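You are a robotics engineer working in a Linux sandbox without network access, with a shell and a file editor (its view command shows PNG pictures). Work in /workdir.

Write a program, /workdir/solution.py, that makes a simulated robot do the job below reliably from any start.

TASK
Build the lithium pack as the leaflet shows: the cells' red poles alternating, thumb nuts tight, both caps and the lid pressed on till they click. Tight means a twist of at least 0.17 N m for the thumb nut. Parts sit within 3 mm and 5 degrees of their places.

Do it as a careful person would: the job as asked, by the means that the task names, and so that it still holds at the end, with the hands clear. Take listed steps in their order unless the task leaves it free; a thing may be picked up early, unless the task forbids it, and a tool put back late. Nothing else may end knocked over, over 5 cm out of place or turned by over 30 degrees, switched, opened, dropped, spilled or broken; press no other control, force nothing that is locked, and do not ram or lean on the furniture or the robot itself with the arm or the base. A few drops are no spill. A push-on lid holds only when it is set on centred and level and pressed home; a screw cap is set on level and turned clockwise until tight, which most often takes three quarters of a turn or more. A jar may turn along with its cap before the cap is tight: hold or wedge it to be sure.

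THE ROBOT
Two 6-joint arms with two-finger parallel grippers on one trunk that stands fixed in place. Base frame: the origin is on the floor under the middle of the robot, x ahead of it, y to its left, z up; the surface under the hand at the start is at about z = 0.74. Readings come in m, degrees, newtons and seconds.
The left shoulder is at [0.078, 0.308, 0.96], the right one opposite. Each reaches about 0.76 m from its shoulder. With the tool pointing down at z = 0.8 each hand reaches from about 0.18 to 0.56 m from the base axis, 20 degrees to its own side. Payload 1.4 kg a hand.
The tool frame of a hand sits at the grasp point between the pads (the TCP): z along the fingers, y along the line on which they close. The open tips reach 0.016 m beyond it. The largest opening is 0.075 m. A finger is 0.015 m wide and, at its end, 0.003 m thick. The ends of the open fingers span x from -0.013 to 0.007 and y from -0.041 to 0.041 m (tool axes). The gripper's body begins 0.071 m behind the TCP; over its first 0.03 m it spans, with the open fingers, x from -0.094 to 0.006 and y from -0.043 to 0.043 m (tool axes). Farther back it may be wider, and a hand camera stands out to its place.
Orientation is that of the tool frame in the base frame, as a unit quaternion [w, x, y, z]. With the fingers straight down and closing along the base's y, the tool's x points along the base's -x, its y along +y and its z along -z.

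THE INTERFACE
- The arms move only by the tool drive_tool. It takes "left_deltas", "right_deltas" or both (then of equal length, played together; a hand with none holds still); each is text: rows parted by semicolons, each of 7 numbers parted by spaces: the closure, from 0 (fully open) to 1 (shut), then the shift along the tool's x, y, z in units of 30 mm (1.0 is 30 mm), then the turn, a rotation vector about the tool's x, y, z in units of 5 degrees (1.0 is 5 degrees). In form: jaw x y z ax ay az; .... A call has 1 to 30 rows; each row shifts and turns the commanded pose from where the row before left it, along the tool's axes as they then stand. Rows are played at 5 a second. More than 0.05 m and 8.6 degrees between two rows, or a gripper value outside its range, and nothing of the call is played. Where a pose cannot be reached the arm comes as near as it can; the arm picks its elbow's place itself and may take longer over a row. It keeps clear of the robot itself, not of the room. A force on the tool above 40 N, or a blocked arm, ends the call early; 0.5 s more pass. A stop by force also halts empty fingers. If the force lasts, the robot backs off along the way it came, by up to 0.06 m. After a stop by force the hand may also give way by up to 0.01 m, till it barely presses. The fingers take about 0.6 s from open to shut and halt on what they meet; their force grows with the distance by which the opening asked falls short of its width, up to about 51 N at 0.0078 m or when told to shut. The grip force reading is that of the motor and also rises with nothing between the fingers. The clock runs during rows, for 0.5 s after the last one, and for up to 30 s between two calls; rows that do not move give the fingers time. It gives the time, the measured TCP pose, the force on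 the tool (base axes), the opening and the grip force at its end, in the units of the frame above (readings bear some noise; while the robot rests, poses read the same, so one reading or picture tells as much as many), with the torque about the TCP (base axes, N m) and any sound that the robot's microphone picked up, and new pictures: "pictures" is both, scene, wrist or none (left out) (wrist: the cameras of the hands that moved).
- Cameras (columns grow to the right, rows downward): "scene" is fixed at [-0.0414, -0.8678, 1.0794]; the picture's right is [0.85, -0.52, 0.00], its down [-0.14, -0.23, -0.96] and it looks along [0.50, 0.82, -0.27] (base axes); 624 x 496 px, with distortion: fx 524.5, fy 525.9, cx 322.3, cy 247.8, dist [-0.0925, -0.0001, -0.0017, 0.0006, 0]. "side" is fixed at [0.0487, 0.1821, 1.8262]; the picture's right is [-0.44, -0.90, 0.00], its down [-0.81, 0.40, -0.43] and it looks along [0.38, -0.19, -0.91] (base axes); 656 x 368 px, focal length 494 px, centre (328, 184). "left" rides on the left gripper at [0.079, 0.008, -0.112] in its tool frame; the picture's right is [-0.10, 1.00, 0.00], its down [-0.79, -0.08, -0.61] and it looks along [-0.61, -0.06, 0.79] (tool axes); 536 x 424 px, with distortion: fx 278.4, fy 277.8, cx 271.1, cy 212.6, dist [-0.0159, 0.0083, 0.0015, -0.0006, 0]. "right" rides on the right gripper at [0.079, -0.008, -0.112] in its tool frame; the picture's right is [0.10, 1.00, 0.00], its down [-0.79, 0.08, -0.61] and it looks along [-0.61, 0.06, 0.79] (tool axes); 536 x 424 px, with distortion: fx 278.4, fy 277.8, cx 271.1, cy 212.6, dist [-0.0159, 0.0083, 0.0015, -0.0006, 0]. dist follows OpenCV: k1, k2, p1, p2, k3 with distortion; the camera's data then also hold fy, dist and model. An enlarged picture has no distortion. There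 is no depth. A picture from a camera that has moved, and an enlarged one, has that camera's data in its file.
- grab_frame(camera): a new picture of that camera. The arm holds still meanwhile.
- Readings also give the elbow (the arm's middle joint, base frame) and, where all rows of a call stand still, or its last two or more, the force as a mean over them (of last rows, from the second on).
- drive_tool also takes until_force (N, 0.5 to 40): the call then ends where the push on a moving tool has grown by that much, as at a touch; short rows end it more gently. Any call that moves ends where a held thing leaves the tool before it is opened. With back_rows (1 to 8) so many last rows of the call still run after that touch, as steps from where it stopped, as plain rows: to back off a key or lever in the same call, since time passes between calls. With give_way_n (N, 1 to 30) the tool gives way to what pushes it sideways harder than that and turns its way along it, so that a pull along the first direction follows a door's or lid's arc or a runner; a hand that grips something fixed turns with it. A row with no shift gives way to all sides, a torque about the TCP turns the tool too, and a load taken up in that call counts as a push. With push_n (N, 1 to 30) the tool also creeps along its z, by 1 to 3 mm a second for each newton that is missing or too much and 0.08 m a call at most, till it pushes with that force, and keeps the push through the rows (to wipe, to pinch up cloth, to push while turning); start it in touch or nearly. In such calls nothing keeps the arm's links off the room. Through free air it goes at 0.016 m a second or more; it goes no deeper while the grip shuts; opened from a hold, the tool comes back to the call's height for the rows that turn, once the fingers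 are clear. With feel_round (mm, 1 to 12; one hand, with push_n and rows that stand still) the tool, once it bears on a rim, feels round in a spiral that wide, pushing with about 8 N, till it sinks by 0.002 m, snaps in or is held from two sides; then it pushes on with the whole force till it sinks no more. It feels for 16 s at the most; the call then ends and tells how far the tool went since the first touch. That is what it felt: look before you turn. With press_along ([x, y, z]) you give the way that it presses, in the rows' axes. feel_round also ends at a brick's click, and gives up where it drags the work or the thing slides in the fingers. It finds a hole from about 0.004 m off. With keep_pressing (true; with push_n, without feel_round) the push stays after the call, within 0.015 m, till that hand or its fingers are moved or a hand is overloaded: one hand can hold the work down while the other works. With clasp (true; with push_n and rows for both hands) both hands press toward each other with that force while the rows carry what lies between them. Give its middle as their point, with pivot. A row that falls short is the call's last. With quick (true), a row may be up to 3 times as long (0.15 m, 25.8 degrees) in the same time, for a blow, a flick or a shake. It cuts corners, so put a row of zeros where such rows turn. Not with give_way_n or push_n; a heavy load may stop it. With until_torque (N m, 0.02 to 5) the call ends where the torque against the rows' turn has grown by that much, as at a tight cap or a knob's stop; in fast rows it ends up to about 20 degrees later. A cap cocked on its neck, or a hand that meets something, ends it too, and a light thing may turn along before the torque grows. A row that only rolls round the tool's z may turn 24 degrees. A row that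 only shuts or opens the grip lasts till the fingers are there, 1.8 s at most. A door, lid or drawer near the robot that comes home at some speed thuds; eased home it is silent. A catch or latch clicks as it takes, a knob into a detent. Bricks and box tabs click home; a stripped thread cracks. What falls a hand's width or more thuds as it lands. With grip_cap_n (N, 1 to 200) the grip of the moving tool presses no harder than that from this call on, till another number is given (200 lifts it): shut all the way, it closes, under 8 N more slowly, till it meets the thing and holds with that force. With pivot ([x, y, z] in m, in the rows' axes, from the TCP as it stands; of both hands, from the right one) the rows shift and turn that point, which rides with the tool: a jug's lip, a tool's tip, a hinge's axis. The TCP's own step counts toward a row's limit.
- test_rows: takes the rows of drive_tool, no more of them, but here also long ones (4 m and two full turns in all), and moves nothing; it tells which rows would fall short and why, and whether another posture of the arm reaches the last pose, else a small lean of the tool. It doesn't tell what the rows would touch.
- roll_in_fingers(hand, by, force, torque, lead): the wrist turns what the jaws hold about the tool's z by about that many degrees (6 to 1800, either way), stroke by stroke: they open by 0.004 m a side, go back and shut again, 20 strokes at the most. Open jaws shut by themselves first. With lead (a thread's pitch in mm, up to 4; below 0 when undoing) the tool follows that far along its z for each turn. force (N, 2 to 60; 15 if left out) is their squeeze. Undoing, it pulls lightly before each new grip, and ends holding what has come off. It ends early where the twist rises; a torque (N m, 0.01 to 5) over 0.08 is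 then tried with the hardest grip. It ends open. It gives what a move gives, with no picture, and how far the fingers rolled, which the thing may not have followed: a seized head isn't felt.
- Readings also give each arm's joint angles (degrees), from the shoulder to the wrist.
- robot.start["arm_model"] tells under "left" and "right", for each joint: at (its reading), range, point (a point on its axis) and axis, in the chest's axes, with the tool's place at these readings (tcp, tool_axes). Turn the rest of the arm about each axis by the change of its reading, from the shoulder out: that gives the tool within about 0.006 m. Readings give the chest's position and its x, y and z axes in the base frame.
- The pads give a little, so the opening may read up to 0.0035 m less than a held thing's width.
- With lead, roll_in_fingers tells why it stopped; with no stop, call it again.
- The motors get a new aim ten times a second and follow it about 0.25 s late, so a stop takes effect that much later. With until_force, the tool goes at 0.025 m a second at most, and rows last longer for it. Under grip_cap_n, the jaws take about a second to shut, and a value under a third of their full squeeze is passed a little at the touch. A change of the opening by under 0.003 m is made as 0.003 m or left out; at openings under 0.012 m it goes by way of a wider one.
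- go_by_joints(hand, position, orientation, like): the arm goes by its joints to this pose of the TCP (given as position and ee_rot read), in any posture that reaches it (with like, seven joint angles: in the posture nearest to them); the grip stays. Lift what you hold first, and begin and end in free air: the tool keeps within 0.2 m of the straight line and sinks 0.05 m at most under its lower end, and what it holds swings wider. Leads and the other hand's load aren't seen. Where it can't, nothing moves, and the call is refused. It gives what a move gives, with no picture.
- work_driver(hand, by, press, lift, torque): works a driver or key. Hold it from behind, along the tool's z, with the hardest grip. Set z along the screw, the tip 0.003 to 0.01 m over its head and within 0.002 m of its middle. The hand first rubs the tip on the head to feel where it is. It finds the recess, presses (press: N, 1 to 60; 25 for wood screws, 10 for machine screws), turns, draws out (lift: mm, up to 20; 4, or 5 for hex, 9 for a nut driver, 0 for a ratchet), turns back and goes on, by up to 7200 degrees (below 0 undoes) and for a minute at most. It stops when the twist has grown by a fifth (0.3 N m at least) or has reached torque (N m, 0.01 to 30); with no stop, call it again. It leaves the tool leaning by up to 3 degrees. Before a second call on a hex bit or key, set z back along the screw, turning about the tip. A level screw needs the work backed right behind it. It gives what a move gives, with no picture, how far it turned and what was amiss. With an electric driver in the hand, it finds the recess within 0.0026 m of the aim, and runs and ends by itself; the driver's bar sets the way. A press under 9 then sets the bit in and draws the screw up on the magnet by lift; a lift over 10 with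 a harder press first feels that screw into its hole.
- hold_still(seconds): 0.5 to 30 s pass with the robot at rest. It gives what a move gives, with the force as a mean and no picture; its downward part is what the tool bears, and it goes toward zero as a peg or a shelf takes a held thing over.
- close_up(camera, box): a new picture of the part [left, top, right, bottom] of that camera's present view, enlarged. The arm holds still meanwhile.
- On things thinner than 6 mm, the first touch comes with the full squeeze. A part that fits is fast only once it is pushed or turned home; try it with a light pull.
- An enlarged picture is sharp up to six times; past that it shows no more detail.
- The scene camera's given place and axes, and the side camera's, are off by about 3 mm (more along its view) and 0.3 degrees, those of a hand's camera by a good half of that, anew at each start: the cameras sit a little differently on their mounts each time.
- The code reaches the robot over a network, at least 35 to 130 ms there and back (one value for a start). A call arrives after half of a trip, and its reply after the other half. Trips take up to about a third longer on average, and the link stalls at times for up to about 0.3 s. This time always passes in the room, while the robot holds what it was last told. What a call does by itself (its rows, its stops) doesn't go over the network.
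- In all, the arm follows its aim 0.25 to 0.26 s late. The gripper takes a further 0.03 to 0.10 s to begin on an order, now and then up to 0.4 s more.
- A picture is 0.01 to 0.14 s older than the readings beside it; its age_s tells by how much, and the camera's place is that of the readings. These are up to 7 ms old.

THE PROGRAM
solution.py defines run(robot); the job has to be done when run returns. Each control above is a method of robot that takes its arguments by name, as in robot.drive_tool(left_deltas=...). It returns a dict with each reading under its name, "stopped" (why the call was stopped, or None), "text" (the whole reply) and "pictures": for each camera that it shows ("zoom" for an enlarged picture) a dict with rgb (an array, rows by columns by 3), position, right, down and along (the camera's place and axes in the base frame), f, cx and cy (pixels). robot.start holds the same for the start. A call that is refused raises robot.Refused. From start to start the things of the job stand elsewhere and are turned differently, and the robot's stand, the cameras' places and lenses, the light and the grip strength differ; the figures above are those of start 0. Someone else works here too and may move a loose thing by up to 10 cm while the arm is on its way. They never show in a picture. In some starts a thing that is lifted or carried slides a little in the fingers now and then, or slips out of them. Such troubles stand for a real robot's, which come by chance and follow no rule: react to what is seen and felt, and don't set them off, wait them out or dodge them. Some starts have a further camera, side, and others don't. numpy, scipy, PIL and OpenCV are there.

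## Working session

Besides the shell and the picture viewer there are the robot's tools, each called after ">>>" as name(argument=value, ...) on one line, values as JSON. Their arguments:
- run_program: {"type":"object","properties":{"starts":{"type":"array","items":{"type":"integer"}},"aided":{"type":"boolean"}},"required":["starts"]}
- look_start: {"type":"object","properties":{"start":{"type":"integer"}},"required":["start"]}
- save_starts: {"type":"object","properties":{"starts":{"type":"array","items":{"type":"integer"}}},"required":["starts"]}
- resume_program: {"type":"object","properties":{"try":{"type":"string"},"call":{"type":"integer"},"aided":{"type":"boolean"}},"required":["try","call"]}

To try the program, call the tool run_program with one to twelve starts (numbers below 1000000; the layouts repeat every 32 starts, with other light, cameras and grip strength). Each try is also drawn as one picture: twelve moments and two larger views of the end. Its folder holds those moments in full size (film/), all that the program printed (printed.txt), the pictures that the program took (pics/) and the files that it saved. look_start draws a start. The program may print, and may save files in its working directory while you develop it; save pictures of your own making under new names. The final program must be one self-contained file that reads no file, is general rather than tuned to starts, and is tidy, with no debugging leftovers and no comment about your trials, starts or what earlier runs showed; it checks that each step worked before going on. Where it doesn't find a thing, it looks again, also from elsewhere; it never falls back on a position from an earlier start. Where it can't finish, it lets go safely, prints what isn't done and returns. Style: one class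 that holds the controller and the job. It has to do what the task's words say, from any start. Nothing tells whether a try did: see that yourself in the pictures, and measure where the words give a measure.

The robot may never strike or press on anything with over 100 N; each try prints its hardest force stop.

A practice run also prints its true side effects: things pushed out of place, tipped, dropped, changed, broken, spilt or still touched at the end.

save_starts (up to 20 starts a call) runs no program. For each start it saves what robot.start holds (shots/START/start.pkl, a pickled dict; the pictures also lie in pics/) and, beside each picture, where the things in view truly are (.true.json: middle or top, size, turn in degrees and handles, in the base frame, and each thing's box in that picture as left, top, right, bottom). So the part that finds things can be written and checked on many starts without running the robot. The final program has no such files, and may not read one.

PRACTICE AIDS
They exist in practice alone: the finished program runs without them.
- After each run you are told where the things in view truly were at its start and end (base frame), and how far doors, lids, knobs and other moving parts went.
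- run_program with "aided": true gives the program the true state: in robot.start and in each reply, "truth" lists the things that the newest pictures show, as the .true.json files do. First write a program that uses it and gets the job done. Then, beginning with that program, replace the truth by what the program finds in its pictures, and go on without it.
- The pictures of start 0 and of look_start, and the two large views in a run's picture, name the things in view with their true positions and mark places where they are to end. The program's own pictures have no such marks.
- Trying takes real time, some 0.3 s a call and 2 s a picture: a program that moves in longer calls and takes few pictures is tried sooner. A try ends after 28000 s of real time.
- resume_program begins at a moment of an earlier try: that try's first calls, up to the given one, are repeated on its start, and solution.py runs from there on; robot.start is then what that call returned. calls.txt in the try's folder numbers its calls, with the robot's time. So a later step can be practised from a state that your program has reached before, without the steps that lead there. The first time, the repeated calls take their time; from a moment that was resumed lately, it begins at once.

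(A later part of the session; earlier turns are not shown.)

```bash
cd /workdir; sed -n 205,325p src/60_class.py
```

```text
        """The known things but for this one and what rides on it."""
        return [t for t in self.things if t.known and t is not thing and (thing is None or t.parent is not thing)]

    def riders(self, thing):
        return [t for t in self.things if t.parent is thing]

    def surface(self, thing, company):
        """The skin of a thing together with that of others, in its axes, less what they cover of each other."""
        members = [(other.kind, inv(self.world(thing)) @ self.world(other)) for other in [thing] + company]
        points = np.vstack([np.c_[apply(pose, self.skins[kind][:, :3]), self.skins[kind][:, 3:6] @ pose[:3, :3].T, self.skins[kind][:, 6:]]
                            for kind, pose in members])
        for kind, pose in members * bool(company):
            ahead = apply(inv(pose), points[:, :3] + np.multiply.outer((0.005, 0.017), points[:, 3:6])) / MM
            for dx, dy, z0, z1, x, y in BOXES[kind]:
                bare = (abs(ahead - (x, y, (z0 + z1) / 2)) > np.array([dx, dy, z1 - z0]) / 2).any(2).all(0)
                points, ahead = points[bare], ahead[:, bare]
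        return points

    def marks(self, view, thing, pose, reach):
        """The outline of a thing at a pose, as far as nothing hides it."""
        if thing.kind == "fingers":
            shape, around, blocked = view.gripper, [], np.zeros_like(view.blocked)
            blocked[int(view.lens[3]) + 25:] = True
        else:
            shape, blocked = self.shapes[thing.kind], view.blocked
            around = [(self.shapes[t.kind], pose @ t.pose) for t in self.riders(thing)] + self.items(view, self.others(thing) + [self.body])
        pixels = project(view.lens, apply(pose, shape.corners))
        low, high = np.clip([pixels.min(0) - 7 - reach, pixels.max(0) + 8 + reach], 1, view.whole[1] - 1).astype(int)
        if (high - low).min() < 12:
            return None
        scene = render(view.lens, (low, high), [(shape, pose)] + around, 2 if view.lens[0] < 500 else 1)
        marks = outline(view, shape, pose, scene, blocked, reach)
        marks.pose = pose
        return marks if marks.sharp.sum() >= 6 else None

    def align(self, view, thing, guess, spread, step, reach):
        """Fits a thing's edges to the picture, starting a small motion away from its guessed pose."""
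        marks, size = None, np.diag([1, 1, 1] + [0.7 * norm(np.ptp(self.shapes.get(thing.kind, view.gripper).corners, axis=0))] * 3)
        for reach in [r for r in (36, 24, 16, 10, 6) if r < 1.3 * reach] + [4, 3]:
            pose = guess @ motion(step)
            if marks is None or norm(size @ twist(inv(marks.pose) @ pose)) * view.lens[0] > 2.5 * pose[2, 3] or reach == 4 < marks.reach / 2:
                marks = self.marks(view, thing, pose, reach)
                if marks is None:
                    return None
                marks.reach = reach
            target, found = find_edges(view, marks, pose, reach)
            for _ in range(3):
                pose = guess @ motion(step)
                seen = apply(pose, marks.points)
                error = target - (project(view.lens, seen) * marks.normals).sum(1)
                slope = marks.normals * view.lens[:2] / seen[:, 2:]
                slope = np.c_[slope, -(slope * seen[:, :2]).sum(1) / seen[:, 2]] @ pose[:3, :3]
                slope = np.c_[slope, np.cross(marks.points, slope)]
                weight = found / (1 + (error * 5 / reach)**2) / (reach / 6)**2 * min(1, 16 / max(found.sum(), 1))
                information = slope.T @ (slope * weight[:, None])
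                pull = information @ step + slope.T @ (weight * error)
                step = spread @ solve(np.eye(6) + information @ spread, pull)
        close = found & (abs(error) < 0.9 + 0.2 * MM * view.lens[0] / seen[:, 2])
        telling = np.square(slope[:, :3] / norm(slope[:, :3], axis=1)[:, None]) * marks.sharp[:, None]
        fit = Record(pose=guess @ motion(step), information=information, pull=pull, count=marks.sharp.sum(),
                     length=len(np.unique(project(view.lens, seen[marks.sharp]) // 8, axis=0)),
                     quality=close[marks.sharp].mean(), weakest=((close @ telling + 1) / (telling.sum(0) + 1)).min())
        return blurred(fit, scatter(0.1, 0.1, 0.15, 0.15, 0.15, 0.1))

    def hidden(self, view, thing, in_front, paints=range(len(PAINTS))):
        """The pixels that the gripper and the other things' paints take up (all of them, or just those before the thing)."""
        others = self.others(thing) + [self.body]
        first = [thing] + self.riders(thing) if in_front else []
        scene = render(view.lens, view.whole, self.items(view, first + others), 0.5)
        taken = self.widen((scene.owner >= len(first)) & np.isin(scene.paint, paints), 1).repeat(2, 0).repeat(2, 1)
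        return view.blocked | taken[:view.whole[1][1], :view.whole[1][0]]

    def track(self, view, thing):
        """Looks for a known thing where it should be, then round about.  True if seen, None if out of view."""
        guess, rows = self.foresee(view.hand, thing)
        spread, points = rows @ self.covariance @ rows.T, self.surface(thing, self.riders(thing))
        _, covered, whole = agreement(view, points, guess, view.blocked)
        if covered < 0.15 * whole or covered < 60 or guess[2, 3] > 0.7:
            return None
        held, done = thing.parent in self.hands, [seat.done for seat in self.seats if seat.part is thing]
        slack = own_axes(self.world(thing), SLIDE if held else JOG if thing.parent else PUSH)
        rim, best = norm(points[:, :2], axis=1).max(), Record(merit=0.36)
        for added, doubt, sunk in ([(0 * slack, 0, 0)] + [(slack, 0.12, 5 * MM)] * (held or not all(done))
                                   + [(slack, 0.12, 0)] * (not any(done)) + [(9 * slack, 0.2, 0)] * held):
            if best.merit > (0.75 if sunk else 0.5):
                break
            wide, steps = 3 * spread + free_motions(thing.kind, 0.01 * slack + MISFIT + added), [np.r_[-sunk * self.world(thing)[2, :3], 0, 0, 0]]
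            reach = 2 * np.sqrt(np.diag(wide) @ np.repeat([1, rim**2], 3) / 2) * view.lens[0] / guess[2, 3]
            if reach > 12 and not sunk:
                hidden = self.hidden(view, thing, True)
                steps.append(best_step(lambda steps: agreement(view, points, guess @ motion(steps), hidden)[0], wide))
            fits = [fit for fit in (self.align(view, thing, guess, wide, step, min(reach, 9)) for step in steps) if fit and fit.count >= 10]
            if not fits and not doubt:
                return None
            best = max([best] + [Record(merit=min(fit.weakest, fit.quality - 0.09) - doubt, fit=fit, added=added) for fit in fits],
                       key=attrgetter("merit"))
        if not hasattr(best, "fit"):
            _, covered, whole = agreement(view, points, guess, self.hidden(view, thing, True))
            return False if covered > 0.5 * whole and guess[2, 3] < 0.5 else None
        surprise = solve(np.eye(6) + best.fit.information @ spread, best.fit.pull)
        if surprise @ spread @ surprise > 30:
            self.loosen(thing, best.added if best.added.any() else slack)
        elif held and thing.kind in ROUND:
            depth = np.r_[0.03 * inv(guess)[:3, 3], 0, 0, 0]
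            best.fit = blurred(best.fit, np.outer(depth, depth) + scatter(0, 0, 0, 4, 4, 0))
        self.correct(rows, best.fit)
        view.seen.append(thing)
        return True

    def register(self, view):
        """Where the camera's place is in doubt, finds it roughly by all the things that stand."""
        things = [thing for thing in self.others() if thing.parent not in self.hands]
        sights = [(agreement(view, self.skins[t.kind], self.foresee(view.hand, t)[0], view.blocked)[1], t) for t in things]
        sights = [t for covered, t in sorted(sights, key=lambda sight: -sight[0]) if covered > 50]
        if len(sights) > 1:
            guess, rows = self.foresee(view.hand, sights[0])
            spread, points = rows @ self.covariance @ rows.T, self.surface(sights[0], sights[1:])
            if np.trace(spread[:3, :3]) > (5 * MM)**2:
                step = best_step(lambda steps: agreement(view, points, guess @ motion(steps), view.blocked)[0], 2 * spread, 700)
                information = inv(scatter(4, 4, 4, 1.5, 1.5, 1.5))
                self.correct(rows, Record(information=information, pull=information @ step))
```

```bash
cd /workdir; cat src/35_job.py src/70_motion.py; cat t99.py
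```

```text
# ---------------------------------------------------------------- the pack, and how its parts are gripped

STOCK = {"case": 1, "rack": 1, "cell": 4, "lid": 1, "spacer": 3, "bar": 3, "nut": 6, "red cap": 1, "black cap": 1}
FLOOR, STUD_SPAN, COLLAR_SPAN = 5, 56, 61
STUDS = np.array([[0, -25, 105], [0, 25, 105]]) * MM
# The leaflet's steps: kind, and x, y, z (mm) and yaw in the case.  The marks are on its -y wall, with + at the -x end.
LEAFLET = ([("spacer", x, 0, FLOOR, 0) for x in (-50, 0, 50)]
           + [("cell", x, 0, FLOOR, yaw) for x, yaw in ((-75, 0), (25, 0), (-25, 180), (75, 180))]
           + [("bar", x, y, FLOOR + 105, 0) for x, y in ((-50, 25), (0, -25), (50, 25))]
           + [("nut", x, y, FLOOR + 107, 0) for x, y in ((-75, 25), (-25, 25), (-25, -25), (25, -25), (25, 25), (75, 25))]
           + [("red cap", -75, -25, FLOOR + 105, 0), ("black cap", 75, -25, FLOOR + 105, 0), ("lid", 0, 0, 57.5, 0)])


def toppled(kind, turn):
    """The pose of a kind that has turned over and lies on the origin."""
    corners = apply(rigid(turn=turn * DEG), assemble(SOLIDS[kind]).corners)
    low, high = corners.min(0), corners.max(0)
    return rigid(-np.r_[(low + high)[:2] / 2, low[2]], turn * DEG)


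def resting(sides, tip, bite, tilts, rest=np.eye(4)):
    """One way for a kind to rest, with grasps on its sides (yaw, width, cost, x, y) at the fingertips' height and bite."""
    grasps = []
    for (yaw, width, cost, x, y), tilt in product(sides, np.array(tilts) * DEG):
        height = tip + bite / 2 * np.cos(tilt) + max(5 * np.sin(tilt), -7 * np.sin(tilt))
        pose = inv(rest) @ planar(x * MM, y * MM, height * MM, yaw * DEG) @ rigid(turn=-tilt * Y) @ DOWN @ rigid((bite / 2 - 16) * MM * Z)
        grasps.append((pose, width * MM, cost))
    return Record(rest=rest, grasps=grasps, bite=bite * MM, middle=rigid((tip + bite / 2) * MM * Z))


def grip(turns, upright, *fallen, gap=5, entry=0, rise=0, weight=0.0, skews=((0, 0),)):
    """How a kind is handled.  A grasp that suits two of its rests turns it from one to the other.

    It looks the same in so many turns.  The fingers open by gap on each side.  Its seat takes it from entry
    above, and it clears the pack at rise.  Where it is hard to reach, the closing fingers may skew and lean it."""
    poses, widths, costs = map(np.array, zip(*(grasp for way in (upright, *fallen) for grasp in way.grasps)))
    rests = {way.rest.tobytes(): way.rest for way in (upright, *fallen)}
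    return Record(poses=poses, widths=widths, costs=costs, rests=np.array(list(rests.values())), hinged=widths == COLLAR_SPAN * MM,
                  hanging=widths == STUD_SPAN * MM,
                  turns=planar(0, 0, 0, np.arange(turns) * 2 * np.pi / turns), bite=upright.bite, gap=gap * MM,
                  entry=entry * MM, rise=max(entry + 10, rise) * MM, weight=weight,
                  skews=[upright.middle @ rigid(turn=skew * DEG * Z) @ rigid(turn=lean * DEG * Y) @ inv(upright.middle) for skew, lean in skews])


def opening_for(kind, width, skew=np.eye(4)):
    """How far the fingers open for a grasp."""
    return min(WIDEST, width + 2 * GRIPS[kind].gap + abs(twist(skew)[3:]) @ [0, 0.034, 0.063])


def round_grip(kind, width, length, tip, bite, middle, entry):
    sides, lying = [(0, width, 0, 0, 0)], toppled(kind, 90 * Y)
    return grip(24, resting(sides, tip, bite, ROLLING), resting([(0, width, 2, 0, 0)], min(tip + 2.5, 15), 9, (55,)),
                resting([(yaw, width, 0, middle, 0) for yaw in (0, 180)], (width - bite) / 2, bite, (0, 25), lying),
                resting([(yaw, length, 1, 0, 0) for yaw in (90, -90)], 4, 13, (0,), lying),
                resting(sides, bite - 6.5, bite, (-38, 52), toppled(kind, 180 * Y)), entry=entry)


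def awkward_cell():
    """A far cell that faces the arm is lifted by its studs.  Lying flat, it is too wide for the fingers, which hinge it up by them."""
    yield resting([(yaw, STUD_SPAN, 5, 0, 0) for yaw in (0, 180)], 105.5, 12, (40, 52, 60))
    for flip in planar(0, 0, 0, np.array([0, np.pi])):
        on_edge, flat = toppled("cell", 90 * X) @ flip, toppled("cell", 90 * Y) @ flip
        yield resting([(yaw, 36, 1, 0, 0) for yaw in (90, -90)], 53, 27, (0, 25), on_edge)
        yield resting([(0, COLLAR_SPAN, 0, 56.5, 0)], 9, 12, (0, -20, -35), flat)
        yield resting([(180, COLLAR_SPAN, 0, 57.5, 0)], 8, 12, (48,), flat)


def lies_flat(poses):
    return abs(poses[..., 2, 0]) > 0.7


WIDEST, LIFT, RELAY = 0.075, 0.012, 5
TILTS = (-20, 0, 10, 20, 30, 40, 52)
ROLLING = TILTS + (-45, -38, 45)
GRIPS = {
    "case": grip(2, resting([(yaw, 8, 0, 97.5, 0) for yaw in (90, -90)] + [(yaw, 12, 1, x, 46.5) for yaw in (0, 180) for x in (-25, 25)],
                            48, 20, (0, 15, 30)), gap=8),
    "spacer": grip(2, resting([(90, 12, 0, 0, 0)], 42, 20, ROLLING + (60,)),
                   resting([(yaw, 62, 0, 0, 0) for yaw in (90, -90)], 2, 9, (-38, 0, 25, 45, 52), toppled("spacer", 90 * Y)),
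                   resting([], 68, 20, (), toppled("spacer", 90 * X)), gap=7, entry=64),
    "cell": grip(1, resting([(yaw, 36, abs(y) / 5, 0, y) for yaw in (90, -90) for y in (0, -22, 22)], 73, 27, ROLLING + (60,)),
                 *awkward_cell(), gap=4, entry=64, rise=120, weight=5.7, skews=list(product((0, 20, -20), (0, 10, -10, 20, -20)))),
    "bar": grip(2, resting([(90, 17, 0, 0, 0), (0, 20.5, 2.5, 0, 0)], 3.5, 10, ROLLING),
                resting([(yaw, 13.5, 0, 0, 0) for yaw in (0, 180)], 5, 12, (0, 20, 40), toppled("bar", 90 * X)),
                resting([(90, 72.4, 2, 0, 0)], 6, 12, (-38, 0, 52), toppled("bar", 180 * X)),
                entry=10, skews=[(skew, 0) for skew in (0, 20, -20)]),
    "nut": round_grip("nut", 21.5, 23.5, 15, 9, 6, entry=8),
    "red cap": round_grip("red cap", 22, 22, 8, 14, -1, entry=10),
    "black cap": round_grip("black cap", 22, 22, 8, 14, -1, entry=10),
    "lid": grip(2, resting([(0, 14.4, 0, 0, 0)], 90, 21, TILTS[1:] + (60,)), gap=7, entry=11, rise=85, weight=1.5,
                skews=[(skew, 0) for skew in (0, 20, -20, 35, -35, 50, -50)]),
}
CLICKING, TIGHT, HOVER = ("red cap", "black cap", "lid"), 0.22, 0.006
ROUND_ABOUT = [radius * MM * np.array([np.cos(2.4 * k), np.sin(2.4 * k), 0])
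               for k, radius in enumerate((0, 0, 1.2, 1.2, 1.2, 2, 2, 2, 2.6, 2.6))]
ON_NUT = raised(GRIPS["nut"].poses[TILTS.index(0)], 1.5 * MM)


    # ------------------------------------------------------------ moving

    @staticmethod
    def viewpoint(hand, x, y, z, yaw, tilt):
        return planar(x, y * hand.side, z, yaw * DEG * hand.side) @ rigid(turn=-tilt * DEG * Y) @ DOWN

    def reach(self, hand, poses):
        """The joint readings at which the tool truly has these poses."""
        joints = joints_for(hand.base, inv(self.stand(hand)) @ poses)
        return joints - self.bend(hand, joints - hand.errors[OFFSETS])

    def tool_at(self, hand, joints):
        return self.stand(hand) @ chain(hand.base, joints + self.bend(hand, joints))[..., 6, :, :]

    def note(self, hand, reply):
        hand.opening = reply[hand.name + "_opening"]
        self.clicked |= any(sound in str(reply.get("heard")) for sound in ("snap", "click"))
        self.joints_now(hand, joints_for(hand.base, self.reading(reply, hand.name)))
        return reply

    def drive(self, hand, steps, **options):
        """Plays small motions of the commanded pose as rows.  A stop, or a row that falls short, sets the command adrift."""
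        units = np.repeat([30 * MM, 5 * DEG], 3)
        for first in range(0, len(steps), 30):
            rows = ";".join(" ".join(f"{v:.5f}" for v in [hand.jaw, *(step / units)]) for step in steps[first:first + 30])
            reply = self.note(hand, self.robot.drive_tool(**{hand.name + "_deltas": rows}, **options))
            hand.adrift |= bool(reply["stopped"]) or "out of reach" in reply["text"]
            if reply["stopped"]:
                hand.wanted = hand.joints
                if options:
                    break
                raise RuntimeError(reply["stopped"])
            for step in steps[first:first + 30]:
                hand.aim = hand.aim @ motion(step)
        return reply

    def aims(self, hand, joints):
        """What to command for these joint angles, given what load and friction hold the soft joints back."""
        return np.clip(joints + hand.trim - self.loads(hand, joints)[1] / STIFFNESS, *FARTHEST_AIMS)

    def anchor(self, hand):
        """Commands the wanted pose outright, so that the rows go on from a known one."""
        hand.trim, hand.adrift = np.zeros(6), False
        hand.aim = chain(hand.base, self.aims(hand, hand.wanted))[6]
        turn = Rotation.from_matrix(hand.aim[:3, :3]).as_quat()
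        try:
            self.note(hand, self.robot.go_by_joints(hand=hand.name, position=hand.aim[:3, 3].tolist(),
                                                    orientation=np.roll(turn, 1).tolist(), like=list(hand.posture)))
        except self.robot.Refused:
            hand.aim = chain(hand.base, hand.joints)[6]

    def follow(self, hand, path, pace=0.04, **options):
        """Moves through joint angles at so many metres a row."""
        if hand.adrift:
            self.anchor(hand)
        path = np.atleast_2d(path)
        pace = np.broadcast_to(pace, len(path))
        fine = self.between(np.c_[np.vstack([joints_for(hand.base, hand.aim), self.aims(hand, path)]), np.r_[pace[0], pace]], 2 * DEG)
        poses = chain(hand.base, fine)[:, 6]
        turns = Rotation.from_matrix((inv(poses[:-1]) @ poses[1:])[:, :3, :3]).magnitude()
        rows = np.r_[0, np.cumsum(np.maximum(norm(np.diff(poses[:, :3, 3], axis=0), axis=1) / fine[1:, 6], turns / (8.2 * DEG)) + 1e-9)]
        share = np.linspace(0, 1, int(1.25 * rows[-1]) + 2)[1:]
        share -= 0.24 * np.sin(2 * np.pi * share) / (2 * np.pi)
        poses = chain(hand.base, np.stack([np.interp(share * rows[-1], rows, column) for column in fine.T], 1))[:, 6]
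        hand.wanted = path[-1]
        return self.drive(hand, [twist(step) for step in inv(np.r_[[hand.aim], poses[:-1]]) @ poses], **options)

    @staticmethod
    def between(corners, gap):
        """A line through joint angles, filled in."""
        return np.vstack([corners[:1]] + [np.linspace(a, b, int(abs(b - a).max() / gap) + 2)[1:] for a, b in zip(corners, corners[1:])])

    def clearance(self, tools, balls, skip=(), extra=()):
        """The least gap round balls that ride on the tool, at each of its poses."""
        points = apply(tools, balls[:, :3])
        gaps = points[..., 2] - TABLE + 3 * MM
        low, high = points.min((0, 1)) - 0.06, points.max((0, 1)) + 0.06
        for thing in self.others() + [self.body, *extra]:
            for dx, dy, z0, z1, x, y in BOXES[thing.kind] * (thing not in skip and thing.parent not in self.hands):
                pose, half = self.world(thing) @ rigid(np.array([x, y, (z0 + z1) / 2]) * MM), np.array([dx, dy, z1 - z0]) * MM / 2
                extent = abs(pose[:3, :3]) @ half
                if (pose[:3, 3] + extent > low).all() and (pose[:3, 3] - extent < high).all():
                    out = abs((points - pose[:3, 3]) @ pose[:3, :3]) - half
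                    gaps = np.minimum(gaps, norm(np.maximum(out, 0), axis=-1) + np.minimum(out.max(-1), 0))
        return (gaps - balls[:, 3]).min(-1)

    def room(self, hand, tools, balls, skip=(), extra=()):
        """Like clearance, with the wrist's motors as well."""
        wrists = chain(hand.base, joints_for(hand.base, tools))[:, 3]
        return np.minimum(self.clearance(tools, balls, skip, extra), self.clearance(wrists, WRIST, (self.body, *skip), extra))

    def route(self, hand, goal):
        """A clear way to the goal's joint angles, straight or over or round things, with the room along it."""
        ends, dice = np.array([hand.wanted, goal]), np.random.default_rng(0)
        balls, tools = hand_balls(hand.opening), self.tool_at(hand, ends)
        if hand.held:
            balls = np.vstack([balls, np.pad(apply(hand.held.pose, box_points(BOXES[hand.held.kind])), ((0, 0), (0, 1)))])
        room = self.room(hand, tools, balls)
        inward = (hand.base - tools[:, :3, 3]) * [1, 1, 0]
        inward /= norm(inward, axis=1)[:, None]
        detours = [up * Z + back * inward for up, back in sorted(product((0, 0.02, 0.04, 0.07, 0.1, 0.14, 0.19), (0, 0.05, 0.1)), key=sum)]
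        detours += [dice.normal(0.06 * Z, 0.05, (2, 3)) for _ in range(40)]
        ways = []
        for detour in detours:
            vias = np.clip(self.reach(hand, rigid(detour) @ tools), *(LIMITS + [[3 * DEG], [-3 * DEG]]))
            path = self.between([ends[0], *vias, ends[1]], 1.5 * DEG)
            poses = self.tool_at(hand, path)
            away, gaps = norm(poses[:, None, :3, 3] - tools[:, :3, 3], axis=2), self.room(hand, poses, balls)
            aside = norm(poses[:, None, :2, 3] - tools[:, :2, 3], axis=2)
            if (gaps > min(0.008, room.min() - 0.006)).all():
                ways.append(Record(path=path, gaps=gaps, cost=(np.minimum(0.028, (room - 0.003 + 0.1 * away + 0.3 * aside).min(1)) - gaps).max()))
                if ways[-1].cost < 0:
                    break
        if not ways:
            raise RuntimeError(f"no clear way for the {hand.name} hand")
        return min(ways, key=by_cost)

    def travel(self, hand, pose):
        """Goes through free air, slowly where things are near, and checks that the arm got there."""
        way = self.route(hand, np.clip(self.reach(hand, pose), *(LIMITS + [[DEG], [-DEG]])))
        hand.trim = np.zeros(6)
        self.follow(hand, way.path, np.clip(0.6 * way.gaps, 0.014, 0.03 if hand.held else 0.045))
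        drift = twist(inv(chain(hand.base, hand.wanted)[6]) @ chain(hand.base, hand.joints)[6])
        hand.adrift |= norm(drift[:3]) > 0.008 or norm(drift[3:]) > 3 * DEG
        if norm(drift[:3]) > 0.03:
            hand.wanted = hand.joints
            raise RuntimeError(f"the {hand.name} arm fell short")

    def above(self, hand, pose, height):
        """A pose raised by a height, or as far as the arm reaches."""
        poses = rigid(np.linspace(0, height, 12)[:, None] * Z) @ pose
        return poses[np.r_[leeway(self.reach(hand, poses[1:])) > 2 * DEG, False].argmin()]

    def glide(self, hand, pose, pace=0.012):
        """Goes straight to a pose."""
        start = self.tool_at(hand, hand.wanted)
        shares = np.linspace(0, 1, int(norm((pose - start)[:3, 3]) / 0.008) + 2)[1:]
        path = self.reach(hand, blend(start, pose, shares))
        if leeway(path[-1]) < -7 * DEG:
            raise RuntimeError(f"the {hand.name} arm does not reach")
        return self.follow(hand, path, pace)

    @staticmethod
    def near(hand, pose, slack, point):
        """Whether a frame on the tool lies within slack of where it would with the tool at a pose."""
        shift, turn = (hand.pose @ point - pose @ point)[:3, 3], twist(inv(pose) @ hand.pose)[3:]
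        return norm(shift[:2]) < slack and abs(shift[2]) < slack + 1.5 * MM and norm(turn) < 0.6 * DEG + slack / 0.15

    def settle(self, hand, pose, slack, point=np.eye(4), strain=3 * DEG):
        """Nudges the tool towards a pose until it is near.  The strain is bounded in each of the arm's principal motions."""
        screws = adjoint(inv(hand.pose)) @ hand.jacobian[:, hand.columns][:, OFFSETS]
        motions = svd(np.repeat([1, 0.15], 3)[:, None] * screws)[2]
        for _ in range(5):
            if self.near(hand, pose, slack, point):
                return
            hand.trim = np.clip(motions @ (hand.trim + 0.7 * (hand.wanted - hand.joints)), -strain, strain) @ motions
            self.glide(hand, pose)

    def bear(self, hand, weight):
        """Stays in place while the hand takes up a weight, or presses down with a negative one."""
        hand.weight = weight
        return self.follow(hand, hand.wanted, 0.01)

    def relax(self, hand):
        """Takes the strain out of the arm where it is."""
        hand.wanted, hand.trim = hand.joints, np.zeros(6)
        self.bear(hand, 0.0)

    def set_jaws(self, hand, opening):
        hand.jaw = float(np.clip(1 - opening / WIDEST, 0, 1))
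        return self.drive(hand, np.zeros((1, 6)))

    def park(self, hand):
        pose = self.viewpoint(hand, *PARKED)
        if norm(hand.pose[:3, 3] - pose[:3, 3]) > 0.03:
            self.travel(hand, pose)

    def employ(self, hand):
        """Gets the other hand out of this one's way."""
        self.park(self.hands[hand is self.hands[0]])
"""held nut crops: raw, prior, posterior"""
from off import *
from devrun import *
def crop(b,v,t,S=5,draw=True):
    pose=inv(v.hand.camera)@b.world(t); c=np.array([272,180]); h=42
    img=cv2.resize(np.clip(v.rgb[c[1]-h:c[1]+h,c[0]-h:c[0]+h]*1.6,0,255).astype(np.uint8),None,fx=S/2*1.3,fy=S/2*1.3,interpolation=cv2.INTER_CUBIC); s=S/2*1.3
    m=b.marks(v,t,pose,1) if draw else None
    if m is not None:
        px=(project(v.lens,apply(pose,m.points))+0.5-(c-h))*s-0.5
        for (x,y),sh in zip(px,m.sharp): cv2.circle(img,(int(x*16),int(y*16)),14,(0,255,0) if sh else (0,200,255),-1,16,4)
    return img
if __name__=='__main__':
    ims=[]
    for spec in sys.argv[1:]:
        run,n=spec.split(':'); b,v=replay(run,int(n)); t=v.hand.held; b.prepare(v)
        ims+=[crop(b,v,t,draw=False),crop(b,v,t)]; cv2.putText(ims[-2],spec[9:],(3,14),0,0.5,(255,255,0),1)
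        b.study(v); ims.append(crop(b,v,t))
        print(spec,twist(t.pose@inv(b.turn_of(t))@GRIPS[t.kind].poses[t.grasp])/U)
    sheet(ims,6,'tmp/a.png')
```

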